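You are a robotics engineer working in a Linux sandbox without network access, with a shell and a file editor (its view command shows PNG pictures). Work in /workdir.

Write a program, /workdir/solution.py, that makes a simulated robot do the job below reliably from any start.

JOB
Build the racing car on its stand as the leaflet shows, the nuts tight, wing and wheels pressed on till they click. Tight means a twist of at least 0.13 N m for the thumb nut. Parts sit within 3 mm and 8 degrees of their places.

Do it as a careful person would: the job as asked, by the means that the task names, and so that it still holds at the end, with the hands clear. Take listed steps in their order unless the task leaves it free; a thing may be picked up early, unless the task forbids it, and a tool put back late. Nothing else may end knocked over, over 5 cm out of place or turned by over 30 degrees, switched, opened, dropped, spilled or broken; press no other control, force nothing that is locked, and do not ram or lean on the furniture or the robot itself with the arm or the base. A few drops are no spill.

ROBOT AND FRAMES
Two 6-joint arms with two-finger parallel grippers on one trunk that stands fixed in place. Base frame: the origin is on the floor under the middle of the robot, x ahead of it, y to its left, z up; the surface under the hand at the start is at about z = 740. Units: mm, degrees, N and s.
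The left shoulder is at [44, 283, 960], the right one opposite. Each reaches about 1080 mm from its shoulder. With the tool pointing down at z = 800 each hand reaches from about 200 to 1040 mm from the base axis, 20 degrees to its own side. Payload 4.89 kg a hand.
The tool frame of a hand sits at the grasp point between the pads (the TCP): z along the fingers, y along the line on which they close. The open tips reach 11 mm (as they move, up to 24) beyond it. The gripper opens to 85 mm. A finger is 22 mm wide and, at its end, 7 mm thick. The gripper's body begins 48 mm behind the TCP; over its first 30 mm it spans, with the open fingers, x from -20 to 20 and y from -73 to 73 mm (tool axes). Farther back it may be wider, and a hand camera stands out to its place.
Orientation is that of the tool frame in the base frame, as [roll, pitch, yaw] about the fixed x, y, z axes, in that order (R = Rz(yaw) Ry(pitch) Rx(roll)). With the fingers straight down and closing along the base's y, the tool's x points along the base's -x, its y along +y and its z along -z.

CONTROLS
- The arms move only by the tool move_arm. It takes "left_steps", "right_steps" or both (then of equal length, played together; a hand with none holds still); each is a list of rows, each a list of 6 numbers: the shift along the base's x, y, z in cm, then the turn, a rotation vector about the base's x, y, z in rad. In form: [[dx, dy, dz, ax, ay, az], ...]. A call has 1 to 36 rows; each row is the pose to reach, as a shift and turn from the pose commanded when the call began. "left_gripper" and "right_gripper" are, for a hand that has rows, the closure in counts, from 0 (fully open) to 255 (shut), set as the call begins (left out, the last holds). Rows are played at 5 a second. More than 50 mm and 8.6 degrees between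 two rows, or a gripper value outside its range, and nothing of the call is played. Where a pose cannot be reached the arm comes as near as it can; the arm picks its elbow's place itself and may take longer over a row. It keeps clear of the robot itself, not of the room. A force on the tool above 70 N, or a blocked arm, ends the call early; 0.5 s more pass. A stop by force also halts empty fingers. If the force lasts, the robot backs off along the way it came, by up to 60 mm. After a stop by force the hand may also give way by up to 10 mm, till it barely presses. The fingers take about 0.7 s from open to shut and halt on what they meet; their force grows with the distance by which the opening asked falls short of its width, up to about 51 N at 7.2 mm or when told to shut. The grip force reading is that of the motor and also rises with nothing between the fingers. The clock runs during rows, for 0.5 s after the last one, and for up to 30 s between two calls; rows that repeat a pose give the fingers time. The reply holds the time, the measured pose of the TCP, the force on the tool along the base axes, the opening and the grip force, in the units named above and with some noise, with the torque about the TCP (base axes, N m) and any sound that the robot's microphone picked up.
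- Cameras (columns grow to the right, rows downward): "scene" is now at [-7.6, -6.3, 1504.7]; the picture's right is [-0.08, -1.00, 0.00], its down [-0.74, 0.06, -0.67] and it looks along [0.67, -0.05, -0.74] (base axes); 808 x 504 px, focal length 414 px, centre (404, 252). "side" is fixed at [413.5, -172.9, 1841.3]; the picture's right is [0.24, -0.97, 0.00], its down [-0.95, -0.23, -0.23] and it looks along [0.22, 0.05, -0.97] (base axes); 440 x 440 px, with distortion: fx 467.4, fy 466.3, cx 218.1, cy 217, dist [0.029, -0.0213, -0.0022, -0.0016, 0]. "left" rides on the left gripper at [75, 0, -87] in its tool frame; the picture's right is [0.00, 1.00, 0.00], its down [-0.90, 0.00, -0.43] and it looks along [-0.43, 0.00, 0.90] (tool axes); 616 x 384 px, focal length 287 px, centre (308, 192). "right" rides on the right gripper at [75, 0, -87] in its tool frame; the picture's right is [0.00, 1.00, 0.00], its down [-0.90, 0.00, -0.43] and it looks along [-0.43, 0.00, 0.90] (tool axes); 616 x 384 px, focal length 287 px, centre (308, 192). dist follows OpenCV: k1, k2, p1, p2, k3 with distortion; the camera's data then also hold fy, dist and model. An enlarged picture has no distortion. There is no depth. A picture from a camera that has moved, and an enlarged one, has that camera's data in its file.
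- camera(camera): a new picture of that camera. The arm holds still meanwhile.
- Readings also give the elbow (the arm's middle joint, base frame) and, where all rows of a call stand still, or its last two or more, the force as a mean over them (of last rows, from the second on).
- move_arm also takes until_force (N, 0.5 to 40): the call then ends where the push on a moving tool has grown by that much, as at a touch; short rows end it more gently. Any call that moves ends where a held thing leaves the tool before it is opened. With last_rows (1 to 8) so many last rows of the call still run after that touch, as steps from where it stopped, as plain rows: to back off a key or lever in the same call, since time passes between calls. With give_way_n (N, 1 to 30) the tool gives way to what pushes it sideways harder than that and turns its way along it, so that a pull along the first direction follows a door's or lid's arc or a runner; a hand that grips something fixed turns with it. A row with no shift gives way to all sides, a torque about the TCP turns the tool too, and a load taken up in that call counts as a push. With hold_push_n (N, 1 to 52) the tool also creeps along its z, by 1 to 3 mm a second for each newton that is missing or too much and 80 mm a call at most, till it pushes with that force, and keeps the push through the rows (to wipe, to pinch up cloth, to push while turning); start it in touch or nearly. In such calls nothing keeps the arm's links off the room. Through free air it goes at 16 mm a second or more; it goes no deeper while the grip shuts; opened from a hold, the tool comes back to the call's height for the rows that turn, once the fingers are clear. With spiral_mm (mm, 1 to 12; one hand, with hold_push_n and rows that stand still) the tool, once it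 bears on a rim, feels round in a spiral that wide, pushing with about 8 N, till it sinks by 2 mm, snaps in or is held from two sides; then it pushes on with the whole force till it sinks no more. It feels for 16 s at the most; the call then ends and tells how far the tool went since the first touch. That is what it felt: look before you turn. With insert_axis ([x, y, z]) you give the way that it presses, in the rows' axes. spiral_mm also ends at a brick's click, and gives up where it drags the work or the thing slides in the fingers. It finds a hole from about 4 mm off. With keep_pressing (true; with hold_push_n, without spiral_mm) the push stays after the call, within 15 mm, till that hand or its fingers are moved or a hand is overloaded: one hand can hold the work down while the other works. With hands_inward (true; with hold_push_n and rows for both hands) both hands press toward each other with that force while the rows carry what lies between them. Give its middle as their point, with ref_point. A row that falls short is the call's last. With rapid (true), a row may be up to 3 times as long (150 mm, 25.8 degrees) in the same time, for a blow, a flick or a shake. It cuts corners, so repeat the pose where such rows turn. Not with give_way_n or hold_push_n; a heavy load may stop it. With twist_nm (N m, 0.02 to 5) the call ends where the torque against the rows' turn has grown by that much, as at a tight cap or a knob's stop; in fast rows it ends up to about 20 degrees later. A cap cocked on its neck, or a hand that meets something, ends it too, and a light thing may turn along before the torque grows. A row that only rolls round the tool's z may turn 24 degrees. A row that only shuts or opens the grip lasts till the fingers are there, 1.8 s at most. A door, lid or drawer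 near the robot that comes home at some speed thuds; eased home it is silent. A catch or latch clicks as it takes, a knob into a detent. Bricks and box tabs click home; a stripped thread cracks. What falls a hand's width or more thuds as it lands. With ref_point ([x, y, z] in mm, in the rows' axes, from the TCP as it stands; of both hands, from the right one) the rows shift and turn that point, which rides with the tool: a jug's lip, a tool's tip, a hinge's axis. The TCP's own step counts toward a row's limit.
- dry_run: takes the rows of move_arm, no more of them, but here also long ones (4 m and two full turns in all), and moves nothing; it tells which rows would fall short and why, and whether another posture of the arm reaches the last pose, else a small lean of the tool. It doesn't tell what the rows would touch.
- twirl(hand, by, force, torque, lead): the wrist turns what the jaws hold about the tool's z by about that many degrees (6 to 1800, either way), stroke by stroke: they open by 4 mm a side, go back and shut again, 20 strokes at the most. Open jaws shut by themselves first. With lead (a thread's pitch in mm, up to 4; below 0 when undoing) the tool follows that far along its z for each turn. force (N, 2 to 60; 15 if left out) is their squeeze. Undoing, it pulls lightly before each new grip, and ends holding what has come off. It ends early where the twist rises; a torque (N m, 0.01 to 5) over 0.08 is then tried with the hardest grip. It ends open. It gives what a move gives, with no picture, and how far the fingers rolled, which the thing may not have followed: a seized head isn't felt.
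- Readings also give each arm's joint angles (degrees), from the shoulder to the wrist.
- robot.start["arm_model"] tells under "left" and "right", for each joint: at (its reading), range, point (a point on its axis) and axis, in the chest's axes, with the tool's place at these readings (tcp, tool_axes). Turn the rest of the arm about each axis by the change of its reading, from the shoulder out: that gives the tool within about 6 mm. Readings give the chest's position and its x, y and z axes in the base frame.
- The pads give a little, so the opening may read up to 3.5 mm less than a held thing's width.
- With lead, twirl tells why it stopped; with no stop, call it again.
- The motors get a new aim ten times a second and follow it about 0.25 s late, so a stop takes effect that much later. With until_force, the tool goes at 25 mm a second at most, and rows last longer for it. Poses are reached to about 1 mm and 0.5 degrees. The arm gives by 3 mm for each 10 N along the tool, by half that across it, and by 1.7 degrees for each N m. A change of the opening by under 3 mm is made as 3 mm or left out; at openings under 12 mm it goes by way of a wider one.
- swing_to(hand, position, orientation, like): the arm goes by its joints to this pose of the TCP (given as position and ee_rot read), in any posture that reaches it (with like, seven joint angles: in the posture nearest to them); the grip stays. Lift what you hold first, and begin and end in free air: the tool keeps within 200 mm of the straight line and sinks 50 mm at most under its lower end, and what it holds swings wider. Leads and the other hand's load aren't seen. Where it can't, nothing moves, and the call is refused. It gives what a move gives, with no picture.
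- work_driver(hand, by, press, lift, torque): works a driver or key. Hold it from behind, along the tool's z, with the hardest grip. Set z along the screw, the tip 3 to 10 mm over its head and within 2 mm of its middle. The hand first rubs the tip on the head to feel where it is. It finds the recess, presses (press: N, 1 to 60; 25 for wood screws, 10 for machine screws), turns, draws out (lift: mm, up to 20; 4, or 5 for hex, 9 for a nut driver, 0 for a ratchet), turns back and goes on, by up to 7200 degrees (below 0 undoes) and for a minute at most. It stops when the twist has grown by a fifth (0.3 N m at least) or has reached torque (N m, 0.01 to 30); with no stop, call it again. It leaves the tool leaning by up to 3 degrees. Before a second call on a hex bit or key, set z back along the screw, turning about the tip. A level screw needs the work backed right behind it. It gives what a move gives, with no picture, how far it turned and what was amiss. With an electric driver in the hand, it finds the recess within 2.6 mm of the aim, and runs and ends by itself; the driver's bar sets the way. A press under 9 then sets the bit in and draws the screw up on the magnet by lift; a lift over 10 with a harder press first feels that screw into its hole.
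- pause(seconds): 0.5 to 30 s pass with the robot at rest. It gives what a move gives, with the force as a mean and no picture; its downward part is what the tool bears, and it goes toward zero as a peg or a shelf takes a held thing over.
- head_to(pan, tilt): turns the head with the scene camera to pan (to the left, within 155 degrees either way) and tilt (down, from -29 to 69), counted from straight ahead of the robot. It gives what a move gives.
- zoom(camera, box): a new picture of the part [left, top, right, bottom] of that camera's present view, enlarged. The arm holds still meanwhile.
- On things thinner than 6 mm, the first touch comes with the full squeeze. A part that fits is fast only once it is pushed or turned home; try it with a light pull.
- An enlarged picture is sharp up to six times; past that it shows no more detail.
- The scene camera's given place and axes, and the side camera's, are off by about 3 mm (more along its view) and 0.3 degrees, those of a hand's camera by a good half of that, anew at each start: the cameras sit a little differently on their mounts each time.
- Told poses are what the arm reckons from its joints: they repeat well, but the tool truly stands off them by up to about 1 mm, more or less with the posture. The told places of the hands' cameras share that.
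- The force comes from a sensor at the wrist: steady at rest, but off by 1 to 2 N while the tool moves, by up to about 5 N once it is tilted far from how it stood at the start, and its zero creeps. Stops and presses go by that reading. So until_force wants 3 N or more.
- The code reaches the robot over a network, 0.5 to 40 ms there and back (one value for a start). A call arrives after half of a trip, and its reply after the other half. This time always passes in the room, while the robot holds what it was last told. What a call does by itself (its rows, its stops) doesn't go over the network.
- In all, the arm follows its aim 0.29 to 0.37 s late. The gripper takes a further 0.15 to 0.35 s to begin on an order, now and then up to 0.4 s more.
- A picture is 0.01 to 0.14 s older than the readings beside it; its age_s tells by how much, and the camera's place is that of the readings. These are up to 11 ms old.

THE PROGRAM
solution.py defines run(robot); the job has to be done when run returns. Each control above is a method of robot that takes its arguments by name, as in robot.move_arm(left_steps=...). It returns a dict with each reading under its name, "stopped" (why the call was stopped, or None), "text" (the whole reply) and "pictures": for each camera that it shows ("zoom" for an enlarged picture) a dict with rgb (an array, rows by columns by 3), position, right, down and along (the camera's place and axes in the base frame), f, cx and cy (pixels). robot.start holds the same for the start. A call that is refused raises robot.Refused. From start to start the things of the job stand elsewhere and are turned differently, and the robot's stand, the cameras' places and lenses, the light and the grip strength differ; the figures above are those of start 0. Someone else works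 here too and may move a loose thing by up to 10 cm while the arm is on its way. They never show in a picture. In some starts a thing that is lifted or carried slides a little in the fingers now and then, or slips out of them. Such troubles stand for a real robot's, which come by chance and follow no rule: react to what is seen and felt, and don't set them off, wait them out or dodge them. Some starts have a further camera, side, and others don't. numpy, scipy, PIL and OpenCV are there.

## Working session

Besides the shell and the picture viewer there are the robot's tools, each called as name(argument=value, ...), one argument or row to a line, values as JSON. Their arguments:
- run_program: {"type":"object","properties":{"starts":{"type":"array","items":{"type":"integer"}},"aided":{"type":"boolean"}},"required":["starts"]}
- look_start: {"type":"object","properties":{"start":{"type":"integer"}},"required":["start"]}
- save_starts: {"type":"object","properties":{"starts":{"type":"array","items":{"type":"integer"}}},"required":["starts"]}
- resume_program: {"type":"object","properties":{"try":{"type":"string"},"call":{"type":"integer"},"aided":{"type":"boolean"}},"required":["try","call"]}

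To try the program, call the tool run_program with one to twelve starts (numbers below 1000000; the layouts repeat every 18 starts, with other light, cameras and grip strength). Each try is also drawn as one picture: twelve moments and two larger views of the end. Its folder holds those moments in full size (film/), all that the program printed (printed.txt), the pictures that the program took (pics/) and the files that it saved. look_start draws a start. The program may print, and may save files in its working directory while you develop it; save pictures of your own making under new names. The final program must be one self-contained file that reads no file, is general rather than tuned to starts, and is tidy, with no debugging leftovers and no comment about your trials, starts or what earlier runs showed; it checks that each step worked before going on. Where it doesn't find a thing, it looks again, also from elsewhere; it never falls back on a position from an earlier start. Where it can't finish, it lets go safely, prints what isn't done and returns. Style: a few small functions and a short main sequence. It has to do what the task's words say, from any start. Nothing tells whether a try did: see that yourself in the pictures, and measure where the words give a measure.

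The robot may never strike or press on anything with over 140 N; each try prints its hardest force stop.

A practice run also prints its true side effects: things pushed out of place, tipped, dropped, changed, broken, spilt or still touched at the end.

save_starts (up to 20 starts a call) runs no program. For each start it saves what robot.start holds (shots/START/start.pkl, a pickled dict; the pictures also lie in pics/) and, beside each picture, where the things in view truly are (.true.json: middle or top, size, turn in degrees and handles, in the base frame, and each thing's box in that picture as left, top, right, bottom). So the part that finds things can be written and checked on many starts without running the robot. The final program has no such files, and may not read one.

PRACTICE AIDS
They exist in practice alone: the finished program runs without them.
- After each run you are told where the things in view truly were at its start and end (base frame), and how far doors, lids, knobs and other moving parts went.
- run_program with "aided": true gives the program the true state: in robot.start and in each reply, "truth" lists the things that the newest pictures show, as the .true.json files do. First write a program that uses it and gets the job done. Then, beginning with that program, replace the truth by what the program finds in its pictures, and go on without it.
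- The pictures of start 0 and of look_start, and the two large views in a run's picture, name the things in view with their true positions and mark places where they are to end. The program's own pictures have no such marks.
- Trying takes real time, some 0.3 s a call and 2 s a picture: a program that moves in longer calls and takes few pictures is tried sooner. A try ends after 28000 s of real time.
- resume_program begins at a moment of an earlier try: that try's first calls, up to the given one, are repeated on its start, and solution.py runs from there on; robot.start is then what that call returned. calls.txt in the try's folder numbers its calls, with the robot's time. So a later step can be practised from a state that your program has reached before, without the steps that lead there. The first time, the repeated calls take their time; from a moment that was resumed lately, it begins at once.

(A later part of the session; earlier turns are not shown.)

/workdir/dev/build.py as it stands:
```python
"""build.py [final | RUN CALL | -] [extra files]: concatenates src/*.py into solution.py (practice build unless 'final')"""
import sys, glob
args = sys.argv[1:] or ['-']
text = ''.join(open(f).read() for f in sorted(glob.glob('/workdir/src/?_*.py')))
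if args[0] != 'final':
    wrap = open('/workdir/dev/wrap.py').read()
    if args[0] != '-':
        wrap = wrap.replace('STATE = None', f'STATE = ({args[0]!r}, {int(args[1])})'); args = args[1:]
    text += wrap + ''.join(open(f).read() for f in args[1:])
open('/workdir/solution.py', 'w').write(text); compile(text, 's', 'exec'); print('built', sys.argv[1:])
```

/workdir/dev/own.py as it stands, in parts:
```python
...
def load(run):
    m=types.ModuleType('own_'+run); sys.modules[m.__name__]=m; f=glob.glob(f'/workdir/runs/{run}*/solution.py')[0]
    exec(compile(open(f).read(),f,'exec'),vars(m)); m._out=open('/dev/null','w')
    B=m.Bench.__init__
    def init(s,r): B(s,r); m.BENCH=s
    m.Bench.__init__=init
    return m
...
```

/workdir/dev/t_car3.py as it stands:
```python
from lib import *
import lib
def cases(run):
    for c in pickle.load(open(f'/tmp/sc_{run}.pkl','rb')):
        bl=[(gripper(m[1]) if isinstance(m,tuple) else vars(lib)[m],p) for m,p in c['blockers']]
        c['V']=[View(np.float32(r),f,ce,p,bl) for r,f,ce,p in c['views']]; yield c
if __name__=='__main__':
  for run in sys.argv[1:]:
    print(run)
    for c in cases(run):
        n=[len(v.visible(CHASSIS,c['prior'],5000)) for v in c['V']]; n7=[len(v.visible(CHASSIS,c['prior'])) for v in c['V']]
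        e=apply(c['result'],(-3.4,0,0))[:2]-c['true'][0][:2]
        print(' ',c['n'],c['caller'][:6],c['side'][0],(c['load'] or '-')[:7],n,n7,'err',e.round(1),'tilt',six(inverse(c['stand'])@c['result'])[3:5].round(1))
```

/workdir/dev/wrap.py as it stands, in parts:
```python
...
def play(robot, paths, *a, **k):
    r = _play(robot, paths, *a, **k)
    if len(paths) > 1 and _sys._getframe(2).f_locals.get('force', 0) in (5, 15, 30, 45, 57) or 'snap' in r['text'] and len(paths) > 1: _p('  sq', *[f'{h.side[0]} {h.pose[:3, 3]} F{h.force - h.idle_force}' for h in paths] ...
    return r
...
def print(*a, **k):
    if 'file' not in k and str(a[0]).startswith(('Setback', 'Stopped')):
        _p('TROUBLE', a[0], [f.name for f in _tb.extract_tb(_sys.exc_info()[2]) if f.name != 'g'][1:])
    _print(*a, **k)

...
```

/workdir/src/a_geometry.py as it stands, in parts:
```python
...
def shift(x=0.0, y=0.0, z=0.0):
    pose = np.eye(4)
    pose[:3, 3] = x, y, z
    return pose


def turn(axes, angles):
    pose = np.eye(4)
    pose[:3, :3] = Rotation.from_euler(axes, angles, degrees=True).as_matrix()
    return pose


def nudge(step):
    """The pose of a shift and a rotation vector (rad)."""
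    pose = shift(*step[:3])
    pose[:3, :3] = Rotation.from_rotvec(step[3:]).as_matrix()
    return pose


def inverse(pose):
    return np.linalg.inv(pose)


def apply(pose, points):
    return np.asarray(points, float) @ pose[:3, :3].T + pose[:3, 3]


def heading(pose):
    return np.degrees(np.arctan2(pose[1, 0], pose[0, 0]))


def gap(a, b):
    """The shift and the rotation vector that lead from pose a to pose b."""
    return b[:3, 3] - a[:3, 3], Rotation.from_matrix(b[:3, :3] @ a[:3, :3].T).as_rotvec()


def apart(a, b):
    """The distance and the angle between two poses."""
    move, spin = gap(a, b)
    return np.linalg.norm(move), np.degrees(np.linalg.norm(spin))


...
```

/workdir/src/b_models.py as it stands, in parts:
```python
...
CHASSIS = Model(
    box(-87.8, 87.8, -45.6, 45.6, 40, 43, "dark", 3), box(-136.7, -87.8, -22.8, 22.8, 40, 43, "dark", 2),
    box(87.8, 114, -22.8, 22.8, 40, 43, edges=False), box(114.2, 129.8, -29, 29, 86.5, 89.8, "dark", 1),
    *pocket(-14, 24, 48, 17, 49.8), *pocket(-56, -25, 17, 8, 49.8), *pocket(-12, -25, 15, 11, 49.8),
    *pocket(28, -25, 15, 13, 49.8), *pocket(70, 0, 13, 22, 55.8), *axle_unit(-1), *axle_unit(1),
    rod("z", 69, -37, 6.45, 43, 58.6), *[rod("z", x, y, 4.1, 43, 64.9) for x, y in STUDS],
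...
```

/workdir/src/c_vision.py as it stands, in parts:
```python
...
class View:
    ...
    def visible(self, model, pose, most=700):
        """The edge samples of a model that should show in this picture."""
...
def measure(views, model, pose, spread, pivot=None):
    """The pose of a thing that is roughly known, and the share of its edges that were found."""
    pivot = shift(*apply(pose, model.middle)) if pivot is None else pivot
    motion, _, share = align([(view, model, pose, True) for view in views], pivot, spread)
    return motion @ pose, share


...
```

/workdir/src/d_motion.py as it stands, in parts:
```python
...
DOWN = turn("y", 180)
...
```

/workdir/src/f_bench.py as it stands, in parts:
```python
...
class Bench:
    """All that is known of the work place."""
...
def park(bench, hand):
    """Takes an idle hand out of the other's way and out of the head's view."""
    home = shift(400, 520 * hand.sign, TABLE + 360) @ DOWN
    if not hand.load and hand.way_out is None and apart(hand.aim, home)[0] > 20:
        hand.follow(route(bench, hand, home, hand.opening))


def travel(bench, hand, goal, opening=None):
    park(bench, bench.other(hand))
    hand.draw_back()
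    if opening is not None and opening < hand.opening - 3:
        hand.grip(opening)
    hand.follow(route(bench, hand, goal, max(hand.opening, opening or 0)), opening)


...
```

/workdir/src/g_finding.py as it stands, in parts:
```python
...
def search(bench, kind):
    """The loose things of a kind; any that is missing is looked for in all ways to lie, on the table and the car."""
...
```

View /tmp/a.png

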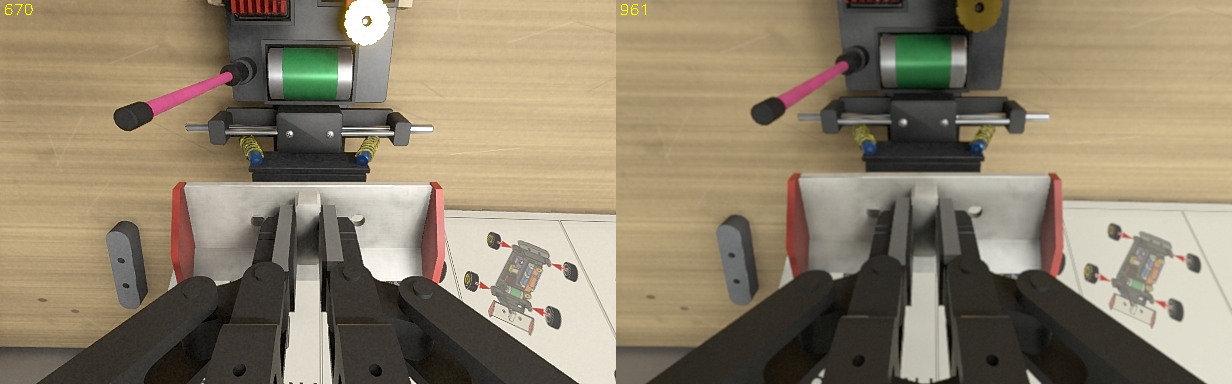

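```bash
cd /workdir/dev; export OMP_NUM_THREADS=1; cat > t_ins.py <<'E'
"""insert statistics from the logs"""
import glob,re,sys,collections,numpy as np
SH={'thumb nut':3.7,'wing':2,'bumper':18,'wheel':4}
R=collections.defaultdict(list)
for f in sorted(sum((glob.glob(f'/workdir/runs/{r}*/log.txt') for r in sys.argv[1:]),[])):
    kind=None; tries=[]
    for l in open(f):
        if m:=re.search(r"plan (.*) seat \('(.)",l): kind,side=m.groups(); tries=[]
        elif m:=re.search(r'  left (\S+) \[(.*)\]',l):
            if kind is None: continue
            left=float(m[1]); a=np.array(m[2].split(),float); tries.append(a)
            if left<SH.get(kind,0)+2: R[kind].append((len(tries),side,a,f.split('/')[-2][-2:])); tries=[]
for k,v in R.items():
    A=np.array([x[2] for x in v]); n=np.array([x[0] for x in v])
    print(k,len(v),'tries mean %.1f max %d first %.2f'%(n.mean(),n.max(),(n==1).mean()),'mean',A.mean(0).round(2),'sd',A.std(0).round(2))
    if k in('wing','bumper'): print('   ',' '.join(f'{s}{sd}:{t}({a[0]:.1f},{a[1]:.1f})' for t,sd,a,s in v))
E
python3 t_ins.py 045 047 050 051; python3 - <<'E'
import pickle,numpy as np
np.set_printoptions(suppress=True,precision=2,linewidth=200)
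L=pickle.load(open('/workdir/runs/051_start82/log.pkl','rb'))
for n in list(range(667,676))+list(range(676,694)):
    nm,a,r=L[n]
    if nm=='move_arm': s=np.array(a['right_steps']); print(n,len(s),s[-1,:3]*10,np.degrees(s[-1,3:]),'->',r['right_position'],r['right_ee_rot'],r['right_joint angles'])
    elif nm=='pause': print(n,'pause',r['right_position'],r['right_ee_rot'])
E
```

```text
chassis 9 tries mean 1.6 max 5 first 0.78 mean [ 0.26 -0.14  0.  ] sd [0.29 0.34 0.  ]
controller 14 tries mean 1.0 max 1 first 1.00 mean [0.18 0.08 0.  ] sd [0.42 0.31 0.  ]
receiver 14 tries mean 1.5 max 8 first 0.93 mean [-0.16 -0.03  0.  ] sd [0.32 0.37 0.  ]
servo 14 tries mean 1.0 max 1 first 1.00 mean [0.01 0.05 0.  ] sd [0.25 0.26 0.  ]
motor 14 tries mean 1.0 max 1 first 1.00 mean [0.07 0.08 0.  ] sd [0.24 0.33 0.  ]
battery 14 tries mean 1.2 max 3 first 0.86 mean [0.15 0.06 0.  ] sd [0.29 0.32 0.  ]
strap 14 tries mean 1.1 max 2 first 0.93 mean [ 0.15 -0.21  0.  ] sd [0.26 0.23 0.  ]
thumb nut 27 tries mean 1.3 max 3 first 0.81 mean [-0.02 -0.07  0.  ] sd [0.38 0.19 0.  ]
aerial 13 tries mean 1.5 max 7 first 0.92 mean [0.3  0.26 0.  ] sd [0.4  0.29 0.  ]
wing 12 tries mean 1.7 max 3 first 0.50 mean [ 0.   -0.12  0.  ] sd [0.44 0.32 0.  ]
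    43r:1(0.3,0.4) 50r:2(0.5,-0.1) 53r:2(0.4,-0.5) 54r:1(-0.1,0.2) 55r:1(0.3,-0.1) 56r:1(-0.0,0.3) 59r:2(-0.3,-0.7) 60r:3(-0.7,-0.1) 75r:1(0.3,-0.4) 76l:1(-0.1,0.1) 82l:3(-1.0,0.0) 83r:2(0.4,-0.5)
bumper 18 tries mean 2.1 max 7 first 0.61 mean [-0.06  0.11  0.  ] sd [0.42 0.46 0.  ]
    43r:1(-0.4,0.2) 50r:3(-0.5,0.5) 53r:1(-0.1,0.2) 54r:1(-0.2,-0.2) 55r:2(-0.1,-0.4) 56r:1(-0.3,0.1) 59r:4(-0.1,0.3) 60l:1(-0.5,-0.0) 13r:2(0.5,-0.1) 14l:1(0.1,0.1) 16r:1(-0.5,-0.6) t3r:2(0.8,0.6) t8l:1(-0.2,-0.8) t9r:1(-0.1,-0.0) 75r:6(0.8,-0.0) 76l:1(-0.3,0.2) 82r:1(-0.3,0.6) 83r:7(0.5,1.3)
wheel 43 tries mean 2.5 max 14 first 0.63 mean [ 0.08  0.   -0.25] sd [0.45 0.   0.56]
667 32 [421.03  41.19  57.89] [   0.03   -0.05 -179.41] -> [788.5, -38.6, 883.5] [-179.8, 0.2, -178.8] [18.3, 51.3, 0.0, 53.5, 104.9, 90.2, 17.1]
668 pause [788.4, -38.6, 883.6] [-179.8, 0.2, -178.8]
671 3 [ 0.3   0.06 -9.09] [-0.05  0.69 -0.08] -> [788.7, -38.6, 874.6] [-179.9, -0.8, -179.2] [18.2, 52.3, 0.0, 52.8, 104.3, 89.9, 17.4]
672 2 [0.1  0.53 0.19] [0. 0. 0.] -> [788.7, -37.7, 874.5] [-179.9, -0.8, -179.2] [18.3, 52.4, 0.0, 52.7, 104.3, 89.9, 17.5]
673 2 [ 0.1  -0.37  0.29] [0. 0. 0.] -> [788.6, -38.7, 875.5] [-179.9, -0.8, -179.2] [18.2, 52.2, 0.0, 52.8, 104.2, 89.9, 17.4]
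674 2 [ 0.2   0.63 -0.71] [0. 0. 0.] -> [789.6, -37.4, 874.4] [-179.9, -0.8, -179.2] [18.3, 52.5, 0.0, 52.4, 104.2, 89.9, 17.5]
675 11 [  0.    -0.01 -10.61] [0. 0. 0.] -> [789.6, -37.6, 871.3] [-179.9, -0.8, -179.2] [18.3, 52.6, 0.0, 52.6, 104.5, 89.9, 17.5]
676 4 [-0.    0.    8.99] [0. 0. 0.] -> [789.5, -37.6, 880.1] [-179.9, -0.8, -179.2] [18.3, 52.3, 0.0, 52.0, 103.5, 89.9, 17.5]
677 pause [789.5, -37.6, 880.0] [-179.9, -0.8, -179.2]
680 3 [ 0.25 -0.35 -5.49] [ 0.03 -0.04 -0.02] -> [789.5, -37.5, 875.1] [-179.9, -0.8, -179.2] [18.3, 52.5, 0.0, 52.4, 104.1, 89.9, 17.5]
681 2 [-0.04 -0.1  -0.3 ] [0. 0. 0.] -> [789.5, -38.5, 874.1] [-179.9, -0.8, -179.2] [18.2, 52.4, 0.0, 52.6, 104.3, 89.9, 17.4]
682 2 [-0.04  0.9   0.7 ] [0. 0. 0.] -> [789.3, -37.4, 875.1] [-179.9, -0.8, -179.2] [18.3, 52.5, 0.0, 52.4, 104.1, 89.9, 17.5]
683 2 [ 0.16 -0.2  -0.3 ] [0. 0. 0.] -> [789.4, -37.5, 875.1] [-179.9, -0.8, -179.2] [18.3, 52.5, 0.0, 52.4, 104.1, 89.9, 17.5]
684 12 [  0.    -0.01 -11.3 ] [0. 0. 0.] -> [789.4, -37.6, 871.2] [-179.9, -0.8, -179.2] [18.3, 52.6, 0.0, 52.6, 104.5, 89.9, 17.5]
685 4 [-0.   0.   9.1] [0. 0. 0.] -> [789.4, -37.4, 880.2] [-179.9, -0.8, -179.2] [18.3, 52.3, 0.0, 52.0, 103.5, 89.9, 17.5]
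686 pause [789.4, -37.4, 880.1] [-179.9, -0.8, -179.2]
689 3 [ 0.27 -0.79 -5.4 ] [0.01 0.34 0.04] -> [789.5, -38.2, 875.0] [-179.9, -0.8, -179.2] [18.2, 52.4, 0.0, 52.5, 104.1, 89.9, 17.4]
690 2 [ 0.12  0.44 -0.1 ] [0. 0. 0.] -> [790.6, -37.2, 874.7] [-179.9, -0.8, -179.2] [18.3, 52.6, 0.0, 52.1, 104.0, 89.9, 17.4]
691 2 [-0.98 -0.56  0.2 ] [0. 0. 0.] -> [789.5, -38.1, 874.9] [-179.9, -0.8, -179.2] [18.2, 52.4, 0.0, 52.5, 104.2, 89.9, 17.4]
692 2 [ 0.12  0.34 -0.  ] [0. 0. 0.] -> [789.5, -38.1, 874.8] [-179.9, -0.8, -179.2] [18.2, 52.4, 0.0, 52.5, 104.2, 89.9, 17.4]
693 11 [  0.    -0.01 -10.9 ] [0. 0. 0.] -> [789.5, -38.2, 871.0] [-179.9, -0.8, -179.2] [18.2, 52.6, 0.0, 52.8, 104.6, 89.9, 17.4]
```

```bash
cd /workdir/dev; cat > xstep.py <<'E'

# ---- experiment: small steps in free air
def _run(robot):
    bench = Bench(robot)
    for h in bench.hands: park(bench, h)
    h = bench.hands[1]; out = {}
    for name, base in (('far', shift(790, -40, 960) @ DOWN), ('near', shift(520, -40, 960) @ DOWN)):
        travel(bench, h, base)
        for ax, d in (('y', [0, .15, 0, 0, 0, 0]), ('x', [.15, 0, 0, 0, 0, 0]), ('yaw', [0, 0, 0, 0, 0, .002])):
            rec = []
            for k in [*range(0, 14), *range(14, -1, -1)]:
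                v = np.array(d) * k
                play(robot, {h: [shift(*v[:3]) @ base @ nudge([0, 0, 0, *v[3:]])] * 2})
                rec.append(np.r_[v[:3], np.degrees(v[5]), gap(base, h.pose)[0], np.degrees(gap(base, h.pose)[1])])
            out[name, ax] = np.array(rec)
    _pk.dump(out, open('step.pkl', 'wb'))
E
python3 build.py - xstep.py
```

```text
built ['-', 'xstep.py']
```

run_program(
  starts=[82,75],
)

```text
start 82: the program ran to its end; ended at 188 s after 178 calls; force stops 0; side effects: none; picture: runs/052_start82/film.png
truly, at the start (base frame, mm): car battery middle [722.0, 264.0, 751.0], turned 32.0 degrees; finned controller middle [575.0, -14.0, 751.0], turned -16.0 degrees; small receiver middle [668.0, 42.0, 749.0], turned 17.0 degrees; steering servo middle [573.0, -138.0, 757.0], turned -71.0 degrees; car motor middle [520.0, -349.0, 753.0], turned -73.0 degrees; battery strap middle [722.0, 117.0, 747.0], turned -59.0 degrees; front bumper middle [916.0, -204.0, 748.0], turned -5.0 degrees; aerial tube middle [646.0, -219.0, 808.0], turned -84.0 degrees; racing wheel middle [488.0, 197.0, 776.0], turned -28.0 degrees; racing wheel middle [456.0, 137.0, 776.0], turned 152.0 degrees; racing wheel middle [562.0, 158.0, 776.0], turned -28.0 degrees; racing wheel middle [530.0, 98.0, 776.0], turned 152.0 degrees; thumb nut middle [610.0, -305.0, 746.0], turned -22.0 degrees; rear wing middle [768.0, -182.0, 750.0], turned -111.0 degrees; mended receiver middle [640.0, 416.0, 752.0], turned -86.0 degrees; aerial block middle [646.0, -219.0, 751.0], turned -84.0 degrees
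truly, at the end (base frame, mm): car battery middle [722.0, 264.0, 751.0], turned 32.0 degrees; finned controller middle [575.0, -14.0, 751.0], turned -16.0 degrees; small receiver middle [668.0, 42.0, 749.0], turned 17.0 degrees; steering servo middle [573.0, -138.0, 757.0], turned -71.0 degrees; car motor middle [520.0, -349.0, 753.0], turned -73.0 degrees; battery strap middle [722.0, 117.0, 747.0], turned -59.0 degrees; front bumper middle [916.0, -204.0, 748.0], turned -5.0 degrees; aerial tube middle [646.0, -219.0, 808.0], turned -84.0 degrees; racing wheel middle [488.0, 197.0, 776.0], turned -28.0 degrees; racing wheel middle [456.0, 137.0, 776.0], turned 152.0 degrees; racing wheel middle [562.0, 158.0, 776.0], turned -28.0 degrees; racing wheel middle [530.0, 98.0, 776.0], turned 152.0 degrees; thumb nut middle [610.0, -305.0, 746.0], turned -22.0 degrees; rear wing middle [768.0, -182.0, 750.0], turned -111.0 degrees; car chassis middle [664.0, -40.0, 811.0], turned -90.0 degrees; wheel board middle [508.0, 148.0, 746.0], turned -118.0 degrees
truly, parts that move: brown mailer right front ear turns from 90 (shut) to 0 (open) degrees: -0 at the start, -0 to -0 on the way, -0 at the end; brown mailer right inner wall turns from 90 (shut) to 0 (open) degrees: -0 at the start, -0 to -0 on the way, -0 at the end

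start 75: the program ran to its end; ended at 195 s after 178 calls; force stops 0; side effects: none; picture: runs/052_start75/film.png
truly, at the start (base frame, mm): car battery middle [406.0, 239.0, 751.0], turned -55.0 degrees; finned controller middle [432.0, -115.0, 751.0], turned 6.0 degrees; small receiver middle [406.0, -175.0, 749.0], turned -49.0 degrees; steering servo middle [513.0, -191.0, 757.0], turned 45.0 degrees; car motor middle [835.0, -271.0, 753.0], turned 161.0 degrees; battery strap middle [570.0, 78.0, 747.0], turned 80.0 degrees; front bumper middle [676.0, -146.0, 748.0], turned -119.0 degrees; aerial tube middle [563.0, -297.0, 808.0], turned -114.0 degrees; racing wheel middle [518.0, 214.0, 776.0], turned 2.0 degrees; racing wheel middle [521.0, 146.0, 776.0], turned -178.0 degrees; racing wheel middle [602.0, 217.0, 776.0], turned 2.0 degrees; racing wheel middle [605.0, 149.0, 776.0], turned -178.0 degrees; thumb nut middle [462.0, 60.0, 746.0], turned 9.0 degrees; thumb nut middle [585.0, -196.0, 746.0], turned 23.0 degrees; rear wing middle [715.0, -273.0, 750.0], turned -61.0 degrees; mended receiver middle [590.0, 416.0, 752.0], turned -86.0 degrees
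truly, at the end (base frame, mm): car battery middle [406.0, 239.0, 751.0], turned -55.0 degrees; finned controller middle [432.0, -115.0, 751.0], turned 6.0 degrees; small receiver middle [406.0, -175.0, 749.0], turned -49.0 degrees; steering servo middle [513.0, -191.0, 757.0], turned 45.0 degrees; car motor middle [835.0, -271.0, 753.0], turned 161.0 degrees; battery strap middle [570.0, 78.0, 747.0], turned 80.0 degrees; front bumper middle [676.0, -146.0, 748.0], turned -119.0 degrees; aerial tube middle [563.0, -297.0, 808.0], turned -114.0 degrees; racing wheel middle [518.0, 214.0, 776.0], turned 2.0 degrees; racing wheel middle [521.0, 146.0, 776.0], turned -178.0 degrees; racing wheel middle [602.0, 217.0, 776.0], turned 2.0 degrees; racing wheel middle [605.0, 149.0, 776.0], turned -178.0 degrees; thumb nut middle [462.0, 60.0, 746.0], turned 9.0 degrees; thumb nut middle [585.0, -196.0, 746.0], turned 23.0 degrees; rear wing middle [715.0, -273.0, 750.0], turned -61.0 degrees; car chassis middle [614.0, -40.0, 811.0], turned -90.0 degrees
truly, parts that move: brown mailer right front ear turns from 90 (shut) to 0 (open) degrees: -0 at the start, -0 to -0 on the way, -0 at the end
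```

```bash
cd /workdir/dev; python3 - <<'E'
import pickle,numpy as np
np.set_printoptions(suppress=True,precision=1,linewidth=220)
for s in (82,75):
    o=pickle.load(open(f'/workdir/runs/052_start{s}/step.pkl','rb'))
    for k,r in o.items():
        i={'x':0,'y':1,'yaw':3}[k[1]]; j={'x':4,'y':5,'yaw':9}[k[1]]
        print(s,k,' '.join(f'{v:.1f}' for v in r[:,j]))
        if k[1]!='yaw' and s==82: print('      others',r[::4,4:7].tolist().__repr__() and np.ptp(r[:,4:],axis=0))
    print('cmd',' '.join(f'{v:.1f}' for v in o['far','y'][:,1]),'yaw max',o['far','yaw'][:,3].max())
E
```

```text
82 ('far', 'y') -0.1 -0.1 0.0 0.0 0.0 0.9 0.9 0.9 0.9 0.9 0.9 0.9 0.9 0.9 2.2 2.2 1.0 1.1 1.1 1.1 1.1 1.1 1.1 1.1 1.1 0.0 0.0 0.0 0.0
      others [0.2 2.3 0.3 0.  0.  0.1]
82 ('far', 'x') -0.4 -0.4 -0.4 0.5 0.5 0.5 0.5 0.5 0.5 0.5 0.5 1.7 1.7 1.7 1.7 1.7 1.7 1.7 1.7 1.7 0.6 0.6 0.6 0.6 0.7 0.7 0.6 0.6 -0.5
      others [2.2 0.2 0.4 0.  0.  0. ]
82 ('far', 'yaw') 0.0 0.0 0.0 -0.5 -0.5 -0.5 -0.5 -0.5 -0.9 -1.0 -1.0 -0.9 -1.5 -1.4 -1.4 -1.4 -1.4 -1.4 -0.9 -0.9 -0.9 -0.9 -0.9 -0.4 -0.4 -0.4 -0.4 0.1 0.1
82 ('near', 'y') -0.2 -0.2 -0.2 -0.2 0.8 0.7 0.7 0.7 0.7 0.7 0.7 0.7 0.7 1.6 1.6 1.6 1.6 1.6 0.5 0.5 0.5 0.5 0.5 0.5 0.5 0.5 -0.2 -0.2 -0.2
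      others [0.5 1.8 0.6 0.  0.  0.1]
82 ('near', 'x') 0.1 0.1 0.1 0.1 0.1 0.1 0.1 0.1 1.3 1.3 1.3 1.3 1.3 1.3 1.3 1.3 1.3 1.3 1.3 1.3 1.3 1.3 1.3 1.3 0.2 0.2 0.2 0.2 0.2
      others [1.2 0.3 0.1 0.  0.  0. ]
82 ('near', 'yaw') 0.1 0.1 0.1 -0.5 -0.4 -0.4 -0.5 -0.4 -1.0 -0.9 -1.0 -1.0 -1.4 -1.5 -1.5 -1.5 -1.5 -1.5 -1.0 -1.0 -1.0 -1.0 -0.4 -0.5 -0.5 -0.5 -0.5 0.1 0.0
cmd 0.0 0.1 0.3 0.4 0.6 0.8 0.9 1.1 1.2 1.3 1.5 1.6 1.8 1.9 2.1 1.9 1.8 1.6 1.5 1.3 1.2 1.1 0.9 0.8 0.6 0.4 0.3 0.1 0.0 yaw max 1.604281826366305
75 ('far', 'y') -0.1 -0.1 -0.1 -0.1 -0.1 0.8 0.8 0.8 0.8 0.8 0.8 0.8 0.8 1.7 1.7 1.7 1.7 0.8 0.8 0.8 0.8 0.8 0.8 0.8 0.8 0.8 -0.3 -0.3 -0.3
75 ('far', 'x') 0.1 0.1 0.1 0.1 0.1 1.0 1.0 1.0 1.0 1.0 1.0 1.0 1.0 2.2 2.1 2.1 2.1 1.1 1.1 1.1 1.1 1.1 1.1 1.1 1.1 1.1 -0.1 -0.1 -0.1
75 ('far', 'yaw') 0.0 0.0 0.0 -0.5 -0.5 -0.5 -0.5 -0.5 -1.0 -1.0 -1.0 -1.0 -1.5 -1.5 -1.5 -1.5 -1.5 -1.5 -1.0 -1.0 -1.0 -1.0 -0.5 -0.5 -0.5 -0.5 -0.5 0.0 0.0
75 ('near', 'y') -0.6 -0.6 0.3 0.3 0.3 0.3 0.3 0.3 0.3 0.3 1.5 1.4 1.4 1.4 1.4 1.4 1.4 1.4 1.4 1.4 1.4 0.3 0.3 0.3 0.3 0.3 0.3 0.3 0.3
75 ('near', 'x') 0.3 0.3 0.3 0.3 0.3 0.3 0.3 0.3 1.4 1.4 1.4 1.4 1.4 1.4 1.4 1.4 1.4 1.4 1.4 1.4 1.4 1.4 1.4 1.4 0.4 0.4 0.4 0.4 0.4
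75 ('near', 'yaw') 0.0 0.0 0.0 -0.5 -0.5 -0.5 -0.5 -0.5 -1.0 -1.0 -1.0 -1.0 -1.5 -1.5 -1.5 -1.5 -1.5 -1.5 -1.0 -1.0 -1.0 -1.0 -0.5 -0.5 -0.5 -0.5 -0.5 -0.0 -0.0
cmd 0.0 0.1 0.3 0.4 0.6 0.8 0.9 1.1 1.2 1.3 1.5 1.6 1.8 1.9 2.1 1.9 1.8 1.6 1.5 1.3 1.2 1.1 0.9 0.8 0.6 0.4 0.3 0.1 0.0 yaw max 1.604281826366305
```

```bash
cd /workdir/dev; export OMP_NUM_THREADS=1; cat > t_car4.py <<'E'
from t_car3 import *
out=[]
for run in sys.argv[1:]:
    seen=set()
    for c in cases(run):
        key=(c['caller'],c['load'],c['n']//25)
        if key in seen: continue
        seen.add(key)
        rel=inverse(c['stand'])@c['result']; base=c['stand']@shift(*rel[:3,3])@turn('z',heading(rel))
        e=apply(base,(-3.4,0,0))[:2]-c['true'][0][:2]
        if abs(e[0])>2: base=shift(-e[0])@base
        n=sum(len(v.visible(CHASSIS,base)) for v in c['V'])
        F=[measure(c['V'],CHASSIS,base@shift(x),(2,1,.7,.1,.1,.8)) for x in (0,-5,5,-10,10)]
        d=[(inverse(base)@p)[0,3] for p,_ in F]; wrong=max([s for (p,s),x in zip(F,d) if abs(x)>2.5],default=0)
        t,b=measure(c['V'],CHASSIS,F[0][0],(1,1,1.5,2,2,.7))
        out.append((run[-2:],c['n'],(c['load'] or '-')[:6],n,F[0][1],d[0],wrong,b-F[0][1],apart(t,F[0][0])[1]))
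for o in sorted(out,key=lambda o:o[4]-o[6])[:10]: print('%s %d %s n=%d share %.2f dx %.1f wrong %.2f | tilt gain %.3f ang %.1f'%o)
print()
for o in sorted(out,key=lambda o:-o[7])[:6]: print('%s %d %s n=%d share %.2f dx %.1f wrong %.2f | tilt gain %.3f ang %.1f'%o)
print('lowest shares',sorted(round(o[4],2) for o in out)[:12],'max dx',max(abs(o[5]) for o in out),len(out))
E
ls /tmp/sc_*; (python3 t_car4.py 051_start80 051_start75 051_start83 > /tmp/c1.txt 2>&1 &); python3 t_car4.py 051_start76 051_start82; sleep 20; cat /tmp/c1.txt
```

```text
/tmp/sc_051_start75.pkl
/tmp/sc_051_start76.pkl
/tmp/sc_051_start80.pkl
/tmp/sc_051_start82.pkl
76 774 wheel n=142 share 0.55 dx 0.2 wrong 0.51 | tilt gain 0.013 ang 0.4
82 1150 wheel n=121 share 0.51 dx 0.4 wrong 0.46 | tilt gain 0.043 ang 0.4
76 783 wheel n=139 share 0.56 dx -0.1 wrong 0.49 | tilt gain 0.013 ang 0.4
82 1132 wheel n=131 share 0.55 dx 0.4 wrong 0.48 | tilt gain -0.010 ang 0.4
76 801 wheel n=132 share 0.54 dx -0.1 wrong 0.47 | tilt gain 0.028 ang 0.5
82 1114 wheel n=123 share 0.59 dx 0.4 wrong 0.49 | tilt gain -0.004 ang 0.4
82 1200 - n=304 share 0.53 dx 0.2 wrong 0.42 | tilt gain 0.026 ang 0.4
76 680 wheel n=104 share 0.65 dx -0.1 wrong 0.51 | tilt gain -0.014 ang 0.1
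76 662 wheel n=107 share 0.63 dx -0.1 wrong 0.47 | tilt gain 0.071 ang 0.1
76 837 - n=288 share 0.60 dx -0.1 wrong 0.44 | tilt gain -0.001 ang 0.3

76 662 wheel n=107 share 0.63 dx -0.1 wrong 0.47 | tilt gain 0.071 ang 0.1
82 1150 wheel n=121 share 0.51 dx 0.4 wrong 0.46 | tilt gain 0.043 ang 0.4
76 801 wheel n=132 share 0.54 dx -0.1 wrong 0.47 | tilt gain 0.028 ang 0.5
82 1302 - n=421 share 0.49 dx 0.2 wrong 0.25 | tilt gain 0.028 ang 0.2
82 1200 - n=304 share 0.53 dx 0.2 wrong 0.42 | tilt gain 0.026 ang 0.4
82 485 - n=494 share 0.50 dx 0.0 wrong 0.33 | tilt gain 0.021 ang 0.3
lowest shares [np.float64(0.49), np.float64(0.5), np.float64(0.51), np.float64(0.52), np.float64(0.52), np.float64(0.53), np.float64(0.53), np.float64(0.53), np.float64(0.54), np.float64(0.54), np.float64(0.54), np.float64(0.54)] max dx 0.6711853775200325 87
Traceback (most recent call last):
  File "/workdir/dev/t_car4.py", line 5, in <module>
    for c in cases(run):
             ~~~~~^^^^^
  File "/workdir/dev/t_car3.py", line 4, in cases
    for c in pickle.load(open(f'/tmp/sc_{run}.pkl','rb')):
                         ~~~~^^^^^^^^^^^^^^^^^^^^^^^^^^^
FileNotFoundError: [Errno 2] No such file or directory: '/tmp/sc_051_start83.pkl'
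```

```bash
cd /workdir/dev; awk '{n=substr($1,2)+0} n>=430 && n<1100' ../runs/047_start56/log.txt | grep -v 'spot\| car \|confirm [^a]\|  bump' | sed 's/  */ /g; s/array//g' | cut -c1-170 | awk '/ left /{if(++k%4)next} / hold /{if(++h%5>1)next} {print}' | head -70
```

```text
[431 1019s] SEAT thumb nut True 9 0.63 [0.3 0.2 0.5 1.2 0. 0.6] true-est [ 0.4 -0.1 -0.5] yaw -115.0 tilt 0
[431 1019s] STATE 8
[431 1019s] plan aerial seat ('right', 0, 0, ([ 0., 0., 95.]), ([685., -77., 784., 15.])) 0.9s
[434 1025s] last look aerial True 0.62 [0.1 0.7] true-est [-0.3 0.1 0. ] yaw -117.0 tilt 0
[438 1033s] TROUBLE Setback: the aerial slipped out of the fingers. ['fit', 'fetch', 'pick', 'draw_back', 'move', 'follow', 'check_load']
[448 1050s] askew 0.28 [ 621.2 -297.6 737.5 -7.2 11.7 -31.8] 7s
[448 1050s] confirm aerial 0 False 0.28 v3 [ 603.6 -258.6 759.6 -3.7] moved [0. 0.] true-est [ 10.2 -70.3 -75.6] yaw -25.0 tilt 92
[459 1071s] confirm aerial 92 True 0.61 v2 [ 632.5 -272.3 745.8 -17.9] moved [2.4 0.4] true-est [-0. 0.4 -0.2] yaw -25.0 tilt 92
[459 1071s] plan aerial seat ('right', 47, 45, ([-4.2, 0. , 21.3]), ([685., -77., 784., 60.])) 5.6s
[462 1085s] last look aerial True 0.53 [0.7 0.1] true-est [ 0.6 0.7 -0.2] yaw -25.0 tilt 92
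[466 1093s] picked aerial 9.6
[470 1101s] hold 0.70 [-3.69 -0.14 5.33 0.07 5.27 -0.04]
[493 1126s] left 15.36 [-0.18 -0.3 0. ]
[506 1137s] hold 0.71 [-0.06 0.05 0.04 -0.05 0.04 0.05]
[515 1146s] hold 0.69 [-0.1 0.03 0.07 -0.05 0.05 0.05]
[529 1162s] left 15.02 [-1.01 1.25 0. ]
[546 1177s] hold 0.69 [-0.01 -0.03 0.02 0.02 0.03 -0.02]
[555 1186s] hold 0.70 [-0.02 -0.06 0.04 0.09 0.01 -0.09]
[560 1192s] left 15.53 [ 0.05 -0.96 0. ]
[590 1221s] hold 0.70 [ 0.02 -0.03 0.02 0.03 0.03 -0.03]
[595 1227s] left 15.13 [-1.41 1.66 0. ]
[599 1230s] hold 0.70 [-0.08 0.02 0.05 -0.02 -0.06 0.02]
[631 1263s] left 15.14 [-0.66 -1.02 0. ]
[635 1266s] hold 0.69 [ 0.01 -0.04 0.02 0. 0.1 0. ]
[644 1275s] hold 0.69 [-0.05 0.02 0.03 -0.02 0.04 0.02]
[664 1296s] left 15.2 [-1.32 -0.67 0. ]
[677 1308s] hold 0.71 [ 0.03 -0.07 -0.04 0.06 -0.01 -0.05]
[686 1317s] hold 0.69 [ 0.02 -0.03 -0.03 0.05 -0.01 -0.06]
[700 1332s] left 15.17 [-1.8 -2.43 0. ]
[722 1353s] hold 0.70 [-0. 0. -0. -0.05 0.06 0.07]
[728 1361s] TROUBLE Setback: the aerial does not go in. ['fit', 'insert']
[731 1368s] ! move_arm ['heard: thud', 'stopped in row 26 (right hand): the held thing left the tool; the commanded pose is now the measured one']
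[731 1368s] TROUBLE Setback: the aerial slipped out of the fingers. ['recover', 'put_down', 'travel', 'follow', 'check_load']
[737 1377s] confirm aerial 92 True 0.61 v2 [405.4 -44.9 745.8 9.8] moved [30.9 90.3] true-est [-0.6 0. -0.2] yaw 11.0 tilt 92
[737 1377s] plan aerial seat ('left', 47, 45, ([ 4.2, 0. , 21.3]), ([ 685., -77., 784., -119.])) 9.3s
[741 1396s] last look aerial True 0.58 [1. 0.3] true-est [-1. 0.7 -0.2] yaw 11.0 tilt 92
[745 1404s] picked aerial 9.6
[749 1411s] hold 0.69 [-4.53 0.01 5.92 0.11 4.57 -0.13]
[779 1443s] left 15.47 [-0.47 0.09 0. ]
[783 1446s] hold 0.74 [-0.03 0.03 -0.01 -0.08 -0. 0.09]
[791 1454s] hold 0.73 [ 0.02 0.02 -0.01 -0.05 0.04 0.05]
[814 1478s] left 15.24 [ 0.58 -0.05 0. ]
[827 1489s] hold 0.72 [-0.03 -0. -0. -0.02 0.1 0.02]
[836 1498s] hold 0.72 [-0. -0. -0.01 -0.01 0.03 0. ]
[850 1514s] left 15.22 [-0.47 1.04 0. ]
[872 1534s] hold 0.71 [ 0. 0. 0.01 -0.02 -0. 0.02]
[881 1543s] hold 0.73 [ 0.04 0. -0.02 0.01 -0.02 -0.01]
[886 1550s] left 15.24 [ 1.34 -0.76 0. ]
[917 1579s] hold 0.72 [ 0.02 0.01 0. -0.02 -0.03 0.02]
[922 1586s] left 15.29 [-0.5 0.97 0. ]
[926 1588s] hold 0.73 [ 0.03 -0. -0.01 0. 0.04 -0.01]
[957 1621s] left 15.12 [ 1.28 -1.73 0. ]
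[961 1623s] hold 0.71 [ 0.02 -0. 0.01 -0.01 -0.02 0.01]
[970 1632s] hold 0.71 [ 0.03 -0.01 -0.01 0.01 0.07 -0.01]
[993 1657s] left 15.2 [-1.1 1.87 0. ]
[1006 1668s] hold 0.71 [ 0.01 0. 0.02 -0.01 -0.07 0.01]
[1012 1676s] TROUBLE Setback: the aerial does not go in. ['fit', 'insert']
[1017 1686s] hold 0.61 [-0.09 -0.08 -0.04 0.09 -0.06 -0.09]
[1019 1689s] feel False goal-pose [-0.87 -0.34 -0.27] F [ 0.5 2. -0.2]
[1028 1708s] confirm aerial 92 True 0.51 v2 [455.9 -99.4 745.8 -89.4] moved [ 1.1 90. ] true-est [ 0.1 2. -0.2] yaw -89.0 tilt 92
[1028 1708s] plan aerial seat ('right', 47, 45, ([-4.2, -0. , 21.3]), ([686., -76., 784., 61.])) 9.3s
[1031 1723s] last look aerial True 0.56 [2.9 0.1] true-est [-0.6 -0.7 -0.2] yaw -89.0 tilt 92
[1035 1731s] picked aerial 9.6
[1053 1754s] left 14.08 [ 0.71 -0.43 0. ]
[1066 1766s] hold 0.48 [ 0.18 0.09 -0.08 -0.01 0.13 0. ]
[1074 1774s] hold 0.48 [ 0.03 0.05 -0.05 0.02 -0. 0.02]
[1088 1790s] left 12.88 [0.33 0.26 0. ]
```

```bash
cd /workdir/dev; ls ../runs | sed -n '/^046/p;/^048/p'; for d in ../runs/046* ../runs/048*; do echo "== $d"; grep 'DROPPED\|plan\|TROUBLE\|SEAT\|GIVEN\|END' $d/log.txt | sed 's/  */ /g; s/array//g; s/true-est \[.*\]//' | cut -c1-125 | head -60; done
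```

```text
046_start26
046_start33
048_start9
== ../runs/046_start26
[85 135s] plan wheel aside ('left', 0, 0, ([-0., -0., 9.]), ([417., 50., 768., -90.])) 0.5s
[86 135s] plan thumb nut aside ('left', 15, 15, ([-0.3, 0. , 6. ]), ([417., 70., 740., 150.])) 3.2s
[87 135s] plan bumper aside ('right', 0, 0, ([ 0. , -36.5, 4. ]), ([417., 30., 740., 0.])) 0.6s
[87 135s] plan controller seat ('left', 0, 0, ([0., 0., 7.]), ([645., 85., 783., -0.])) 0.4s
[97 160s] DROPPED controller  yaw -126.0 tilt 0
[97 160s] TROUBLE Setback: dropped on purpose. ['fit', 'insert']
[120 202s] plan controller seat ('left', 1, 0, ([0., 0., 7.]), ([645., 85., 783., -0.])) 0.1s
[138 235s] SEAT controller True 3 0.75 [-0.2 -0. -0.7 -0.3 1.7 -0.3]  yaw -90.0 tilt 0
[138 235s] plan receiver seat None 1.5s
[140 241s] plan receiver aside ('left', 0, 0, ([0. , 0. , 3.5]), ([417., 70., 740., 0.])) 0.2s
[160 274s] plan receiver seat ('left', 0, 0, ([0., 0., 9.]), ([605., 85., 783., -0.])) 0.1s
[170 294s] DROPPED receiver  yaw -90.0 tilt 0
[170 294s] TROUBLE Setback: dropped on purpose. ['fit', 'insert']
[193 345s] plan receiver seat ('left', 1, 0, ([0., 0., 9.]), ([605., 85., 783., -0.])) 0.1s
[211 379s] SEAT receiver True 3 0.74 [-0.9 0.1 1.8 -0.2 1.7 -0.2]  yaw -90.0 tilt 0
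[211 379s] plan servo seat ('left', 0, 0, ([ 0., 0., 10.]), ([561., 86., 783., -0.])) 0.3s
[221 398s] DROPPED servo  yaw -82.0 tilt 0
[221 398s] TROUBLE Setback: dropped on purpose. ['fit', 'insert']
[314 664s] TROUBLE Setback: the servo cannot be found. ['fit', 'fetch', 'search']
[398 913s] TROUBLE Setback: the servo cannot be found. ['fit', 'fetch', 'search']
[482 1161s] TROUBLE Setback: the servo cannot be found. ['fit', 'fetch', 'search']
[566 1405s] TROUBLE Setback: the servo cannot be found. ['fit', 'fetch', 'search']
[566 1405s] GIVEN UP servo
[566 1405s] plan motor seat ('left', 0, 0, ([ 0. , 0. , 15.5]), ([687., 110., 785., -0.])) 0.8s
[576 1427s] DROPPED motor  yaw -169.0 tilt 0
[576 1427s] TROUBLE Setback: dropped on purpose. ['fit', 'insert']
[613 1530s] plan motor seat None 3.5s
[615 1546s] plan motor aside ('left', 3, 30, ([-0. , -8.8, 14.3]), ([417., 110., 740., 180.])) 1.1s
[635 1585s] plan motor seat ('left', 0, 0, ([ 0. , 0. , 15.5]), ([687., 110., 785., -0.])) 0.2s
[662 1624s] SEAT motor True 9 0.72 [-0.7 0.2 -1.3 0.1 0.9 0.2]  yaw 90.0 tilt 60
[662 1624s] plan battery seat ('left', 0, 0, ([0., 0., 9.]), ([604., 134., 783., 0.])) 0.5s
[672 1647s] DROPPED battery  yaw -8.0 tilt 0
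[672 1647s] TROUBLE Setback: dropped on purpose. ['fit', 'insert']
[738 1846s] plan battery seat ('left', 14, 0, ([ 0. , 0. , 11.5]), ([604., 134., 783., 0.])) 0.3s
[759 1885s] SEAT battery True 3 0.86 [-0.6 -0.4 0.3 0.3 0.6 0.1]  yaw -90.0 tilt 0
[759 1885s] plan strap seat ('left', 0, 0, ([0. , 0. , 5.5]), ([ 604., 134., 805., -180.])) 0.5s
[769 1906s] DROPPED strap  yaw 12.0 tilt 0
[769 1906s] TROUBLE Setback: dropped on purpose. ['fit', 'insert']
[853 2101s] plan strap seat ('left', 2, 0, ([0. , 0. , 5.5]), ([604., 134., 805., 0.])) 0.1s
[871 2130s] SEAT strap True 3 0.77 [ 0.9 0.3 -0.7 0.8 -0.6 0.3]  yaw 91.0 tilt 0
[871 2130s] plan thumb nut seat None 2.3s
[871 2130s] plan thumb nut seat ('right', 0, 0, ([0. , 0. , 3.5]), ([545., 134., 809., 45.])) 1.2s
[882 2157s] DROPPED thumb nut  yaw 108.0 tilt 8
[882 2157s] TROUBLE Setback: dropped on purpose. ['fit', 'insert']
[886 2166s] TROUBLE Setback: the left arm finds no free way. ['fit', 'fetch', 'search', 'inspect', 'confirm', 'look_at', 'tra
[889 2169s] TROUBLE Setback: the left arm finds no free way. ['fit', 'fetch', 'search', 'inspect', 'confirm', 'look_at', 'tra
[892 2173s] TROUBLE Setback: the left arm finds no free way. ['fit', 'fetch', 'search', 'inspect', 'confirm', 'look_at', 'tra
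[895 2176s] TROUBLE Setback: the left arm finds no free way. ['fit', 'fetch', 'search', 'inspect', 'confirm', 'look_at', 'tra
[895 2176s] GIVEN UP thumb nut
[895 2176s] TROUBLE Stopped because x. Not done: thumb nut, thumb nut, aerial, wing, bumper, wheel, wheel, wheel, wheel. ['pe
[896 2181s] END real 2386 cpu 770
== ../runs/046_start33
[98 170s] plan chassis aside ('right', 0, 0, ([-12. , -3.5, 44.5]), ([378., -40., 700., 90.])) 0.6s
[128 220s] plan wing aside ('right', 0, 0, ([0. , 0. , 6.5]), ([ 418., -280., 740., 45.])) 0.7s
[150 258s] plan controller aside ('left', 0, 0, ([0. , 0. , 9.5]), ([ 558., -160., 740., -135.])) 0.5s
[176 307s] plan bumper aside ('left', 0, 0, ([0., 0., 4.]), ([358., 140., 740., -90.])) 0.6s
[198 344s] plan receiver aside ('right', 0, 0, ([0. , 0. , 3.5]), ([538., 80., 740., 0.])) 0.3s
[221 384s] plan chassis seat ('right', 0, 0, ([-12. , -3.5, 44.5]), ([618., -40., 741., -0.])) 0.0s
[250 428s] plan controller seat ('right', 0, 0, ([0., 0., 7.]), ([646., -65., 784., -0.])) 0.1s
[260 447s] DROPPED controller  yaw 135.0 tilt 0
[260 447s] TROUBLE Setback: dropped on purpose. ['fit', 'insert']
[280 485s] plan controller seat None 0.1s
[282 490s] plan controller aside ('right', 30, 60, ([ 0. , 1.8, 16. ]), ([418., -40., 753., 180.])) 3.3s
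[305 537s] plan controller seat ('right', 60, 30, ([ 0. , 0.8, 14.3]), ([646., -65., 784., 180.])) 0.6s
[326 578s] SEAT controller True 3 0.75 [-0.5 1.1 0.6 0.5 0.8 -0.7]  yaw 90.0 tilt 0
[326 578s] plan receiver seat ('left', 0, 0, ([7., 0., 9.]), ([606., -65., 784., -0.])) 0.2s
[337 603s] DROPPED receiver  yaw -90.0 tilt 0
[337 603s] TROUBLE Setback: dropped on purpose. ['fit', 'insert']
[360 649s] plan receiver seat ('right', 1, 0, ([0., 0., 9.]), ([606., -65., 784., -0.])) 0.1s
[381 688s] SEAT receiver True 3 0.76 [-1. -0.4 1.9 0. 1.5 -0.1]  yaw -91.0 tilt 0
[381 688s] plan servo seat ('right', 0, 0, ([ 0., 0., 10.]), ([562., -65., 783., -0.])) 0.3s
[391 710s] DROPPED servo  yaw 151.0 tilt 0
[391 710s] TROUBLE Setback: dropped on purpose. ['fit', 'insert']
[411 747s] plan servo seat None 0.0s
[414 761s] plan servo aside None 0.5s
[414 761s] TROUBLE Setback: the servo cannot be got at. ['fit', 'fetch']
[414 761s] plan servo seat None 0.1s
[416 761s] plan servo aside None 0.5s
[416 761s] TROUBLE Setback: the servo cannot be got at. ['fit', 'fetch']
[416 761s] plan servo seat None 0.0s
[418 761s] plan servo aside None 0.5s
[418 761s] TROUBLE Setback: the servo cannot be got at. ['fit', 'fetch']
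[418 761s] plan servo seat None 0.0s
[420 761s] plan servo aside None 0.5s
[420 761s] TROUBLE Setback: the servo cannot be got at. ['fit', 'fetch']
[420 761s] GIVEN UP servo
[420 761s] plan motor seat ('right', 0, 0, ([ 0. , 0. , 15.5]), ([688., -41., 785., -0.])) 0.8s
[430 784s] DROPPED motor  yaw -53.0 tilt 0
[430 784s] TROUBLE Setback: dropped on purpose. ['fit', 'insert']
[453 832s] plan motor seat ('right', 0, 30, ([ 0.8, 0. , 22.8]), ([688., -41., 785., 180.])) 3.0s
[473 881s] SEAT motor True 3 0.82 [ 0.5 -0.5 -1.1 -0.2 -0.1 0.1]  yaw 90.0 tilt 30
[473 881s] plan battery seat ('left', 0, 0, ([0., 0., 9.]), ([604., -16., 783., -0.])) 0.4s
[484 910s] DROPPED battery  yaw 74.0 tilt 0
[484 910s] TROUBLE Setback: dropped on purpose. ['fit', 'insert']
[658 1404s] TROUBLE Setback: the battery cannot be found. ['fit', 'fetch', 'search']
[819 1865s] TROUBLE Setback: the battery cannot be found. ['fit', 'fetch', 'search']
[988 2335s] TROUBLE Setback: the battery cannot be found. ['fit', 'fetch', 'search']
[1157 2811s] plan battery seat None 0.1s
[1159 2825s] plan battery aside ('right', 63, 60, ([-19., 0., 15.]), ([418., -40., 768., 90.])) 4.3s
[1162 2836s] TROUBLE Setback: the battery is no longer where it was. ['fit', 'fetch', '<genexpr>', 'set_aside', 'pick']
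[1162 2836s] GIVEN UP battery
[1162 2836s] TROUBLE Stopped because x. Not done: battery, strap, thumb nut, thumb nut, aerial, wing, bumper, wheel, wheel, w
[1163 2842s] END real 2952 cpu 1037
== ../runs/048_start9
[61 82s] END real 66 cpu 6
```

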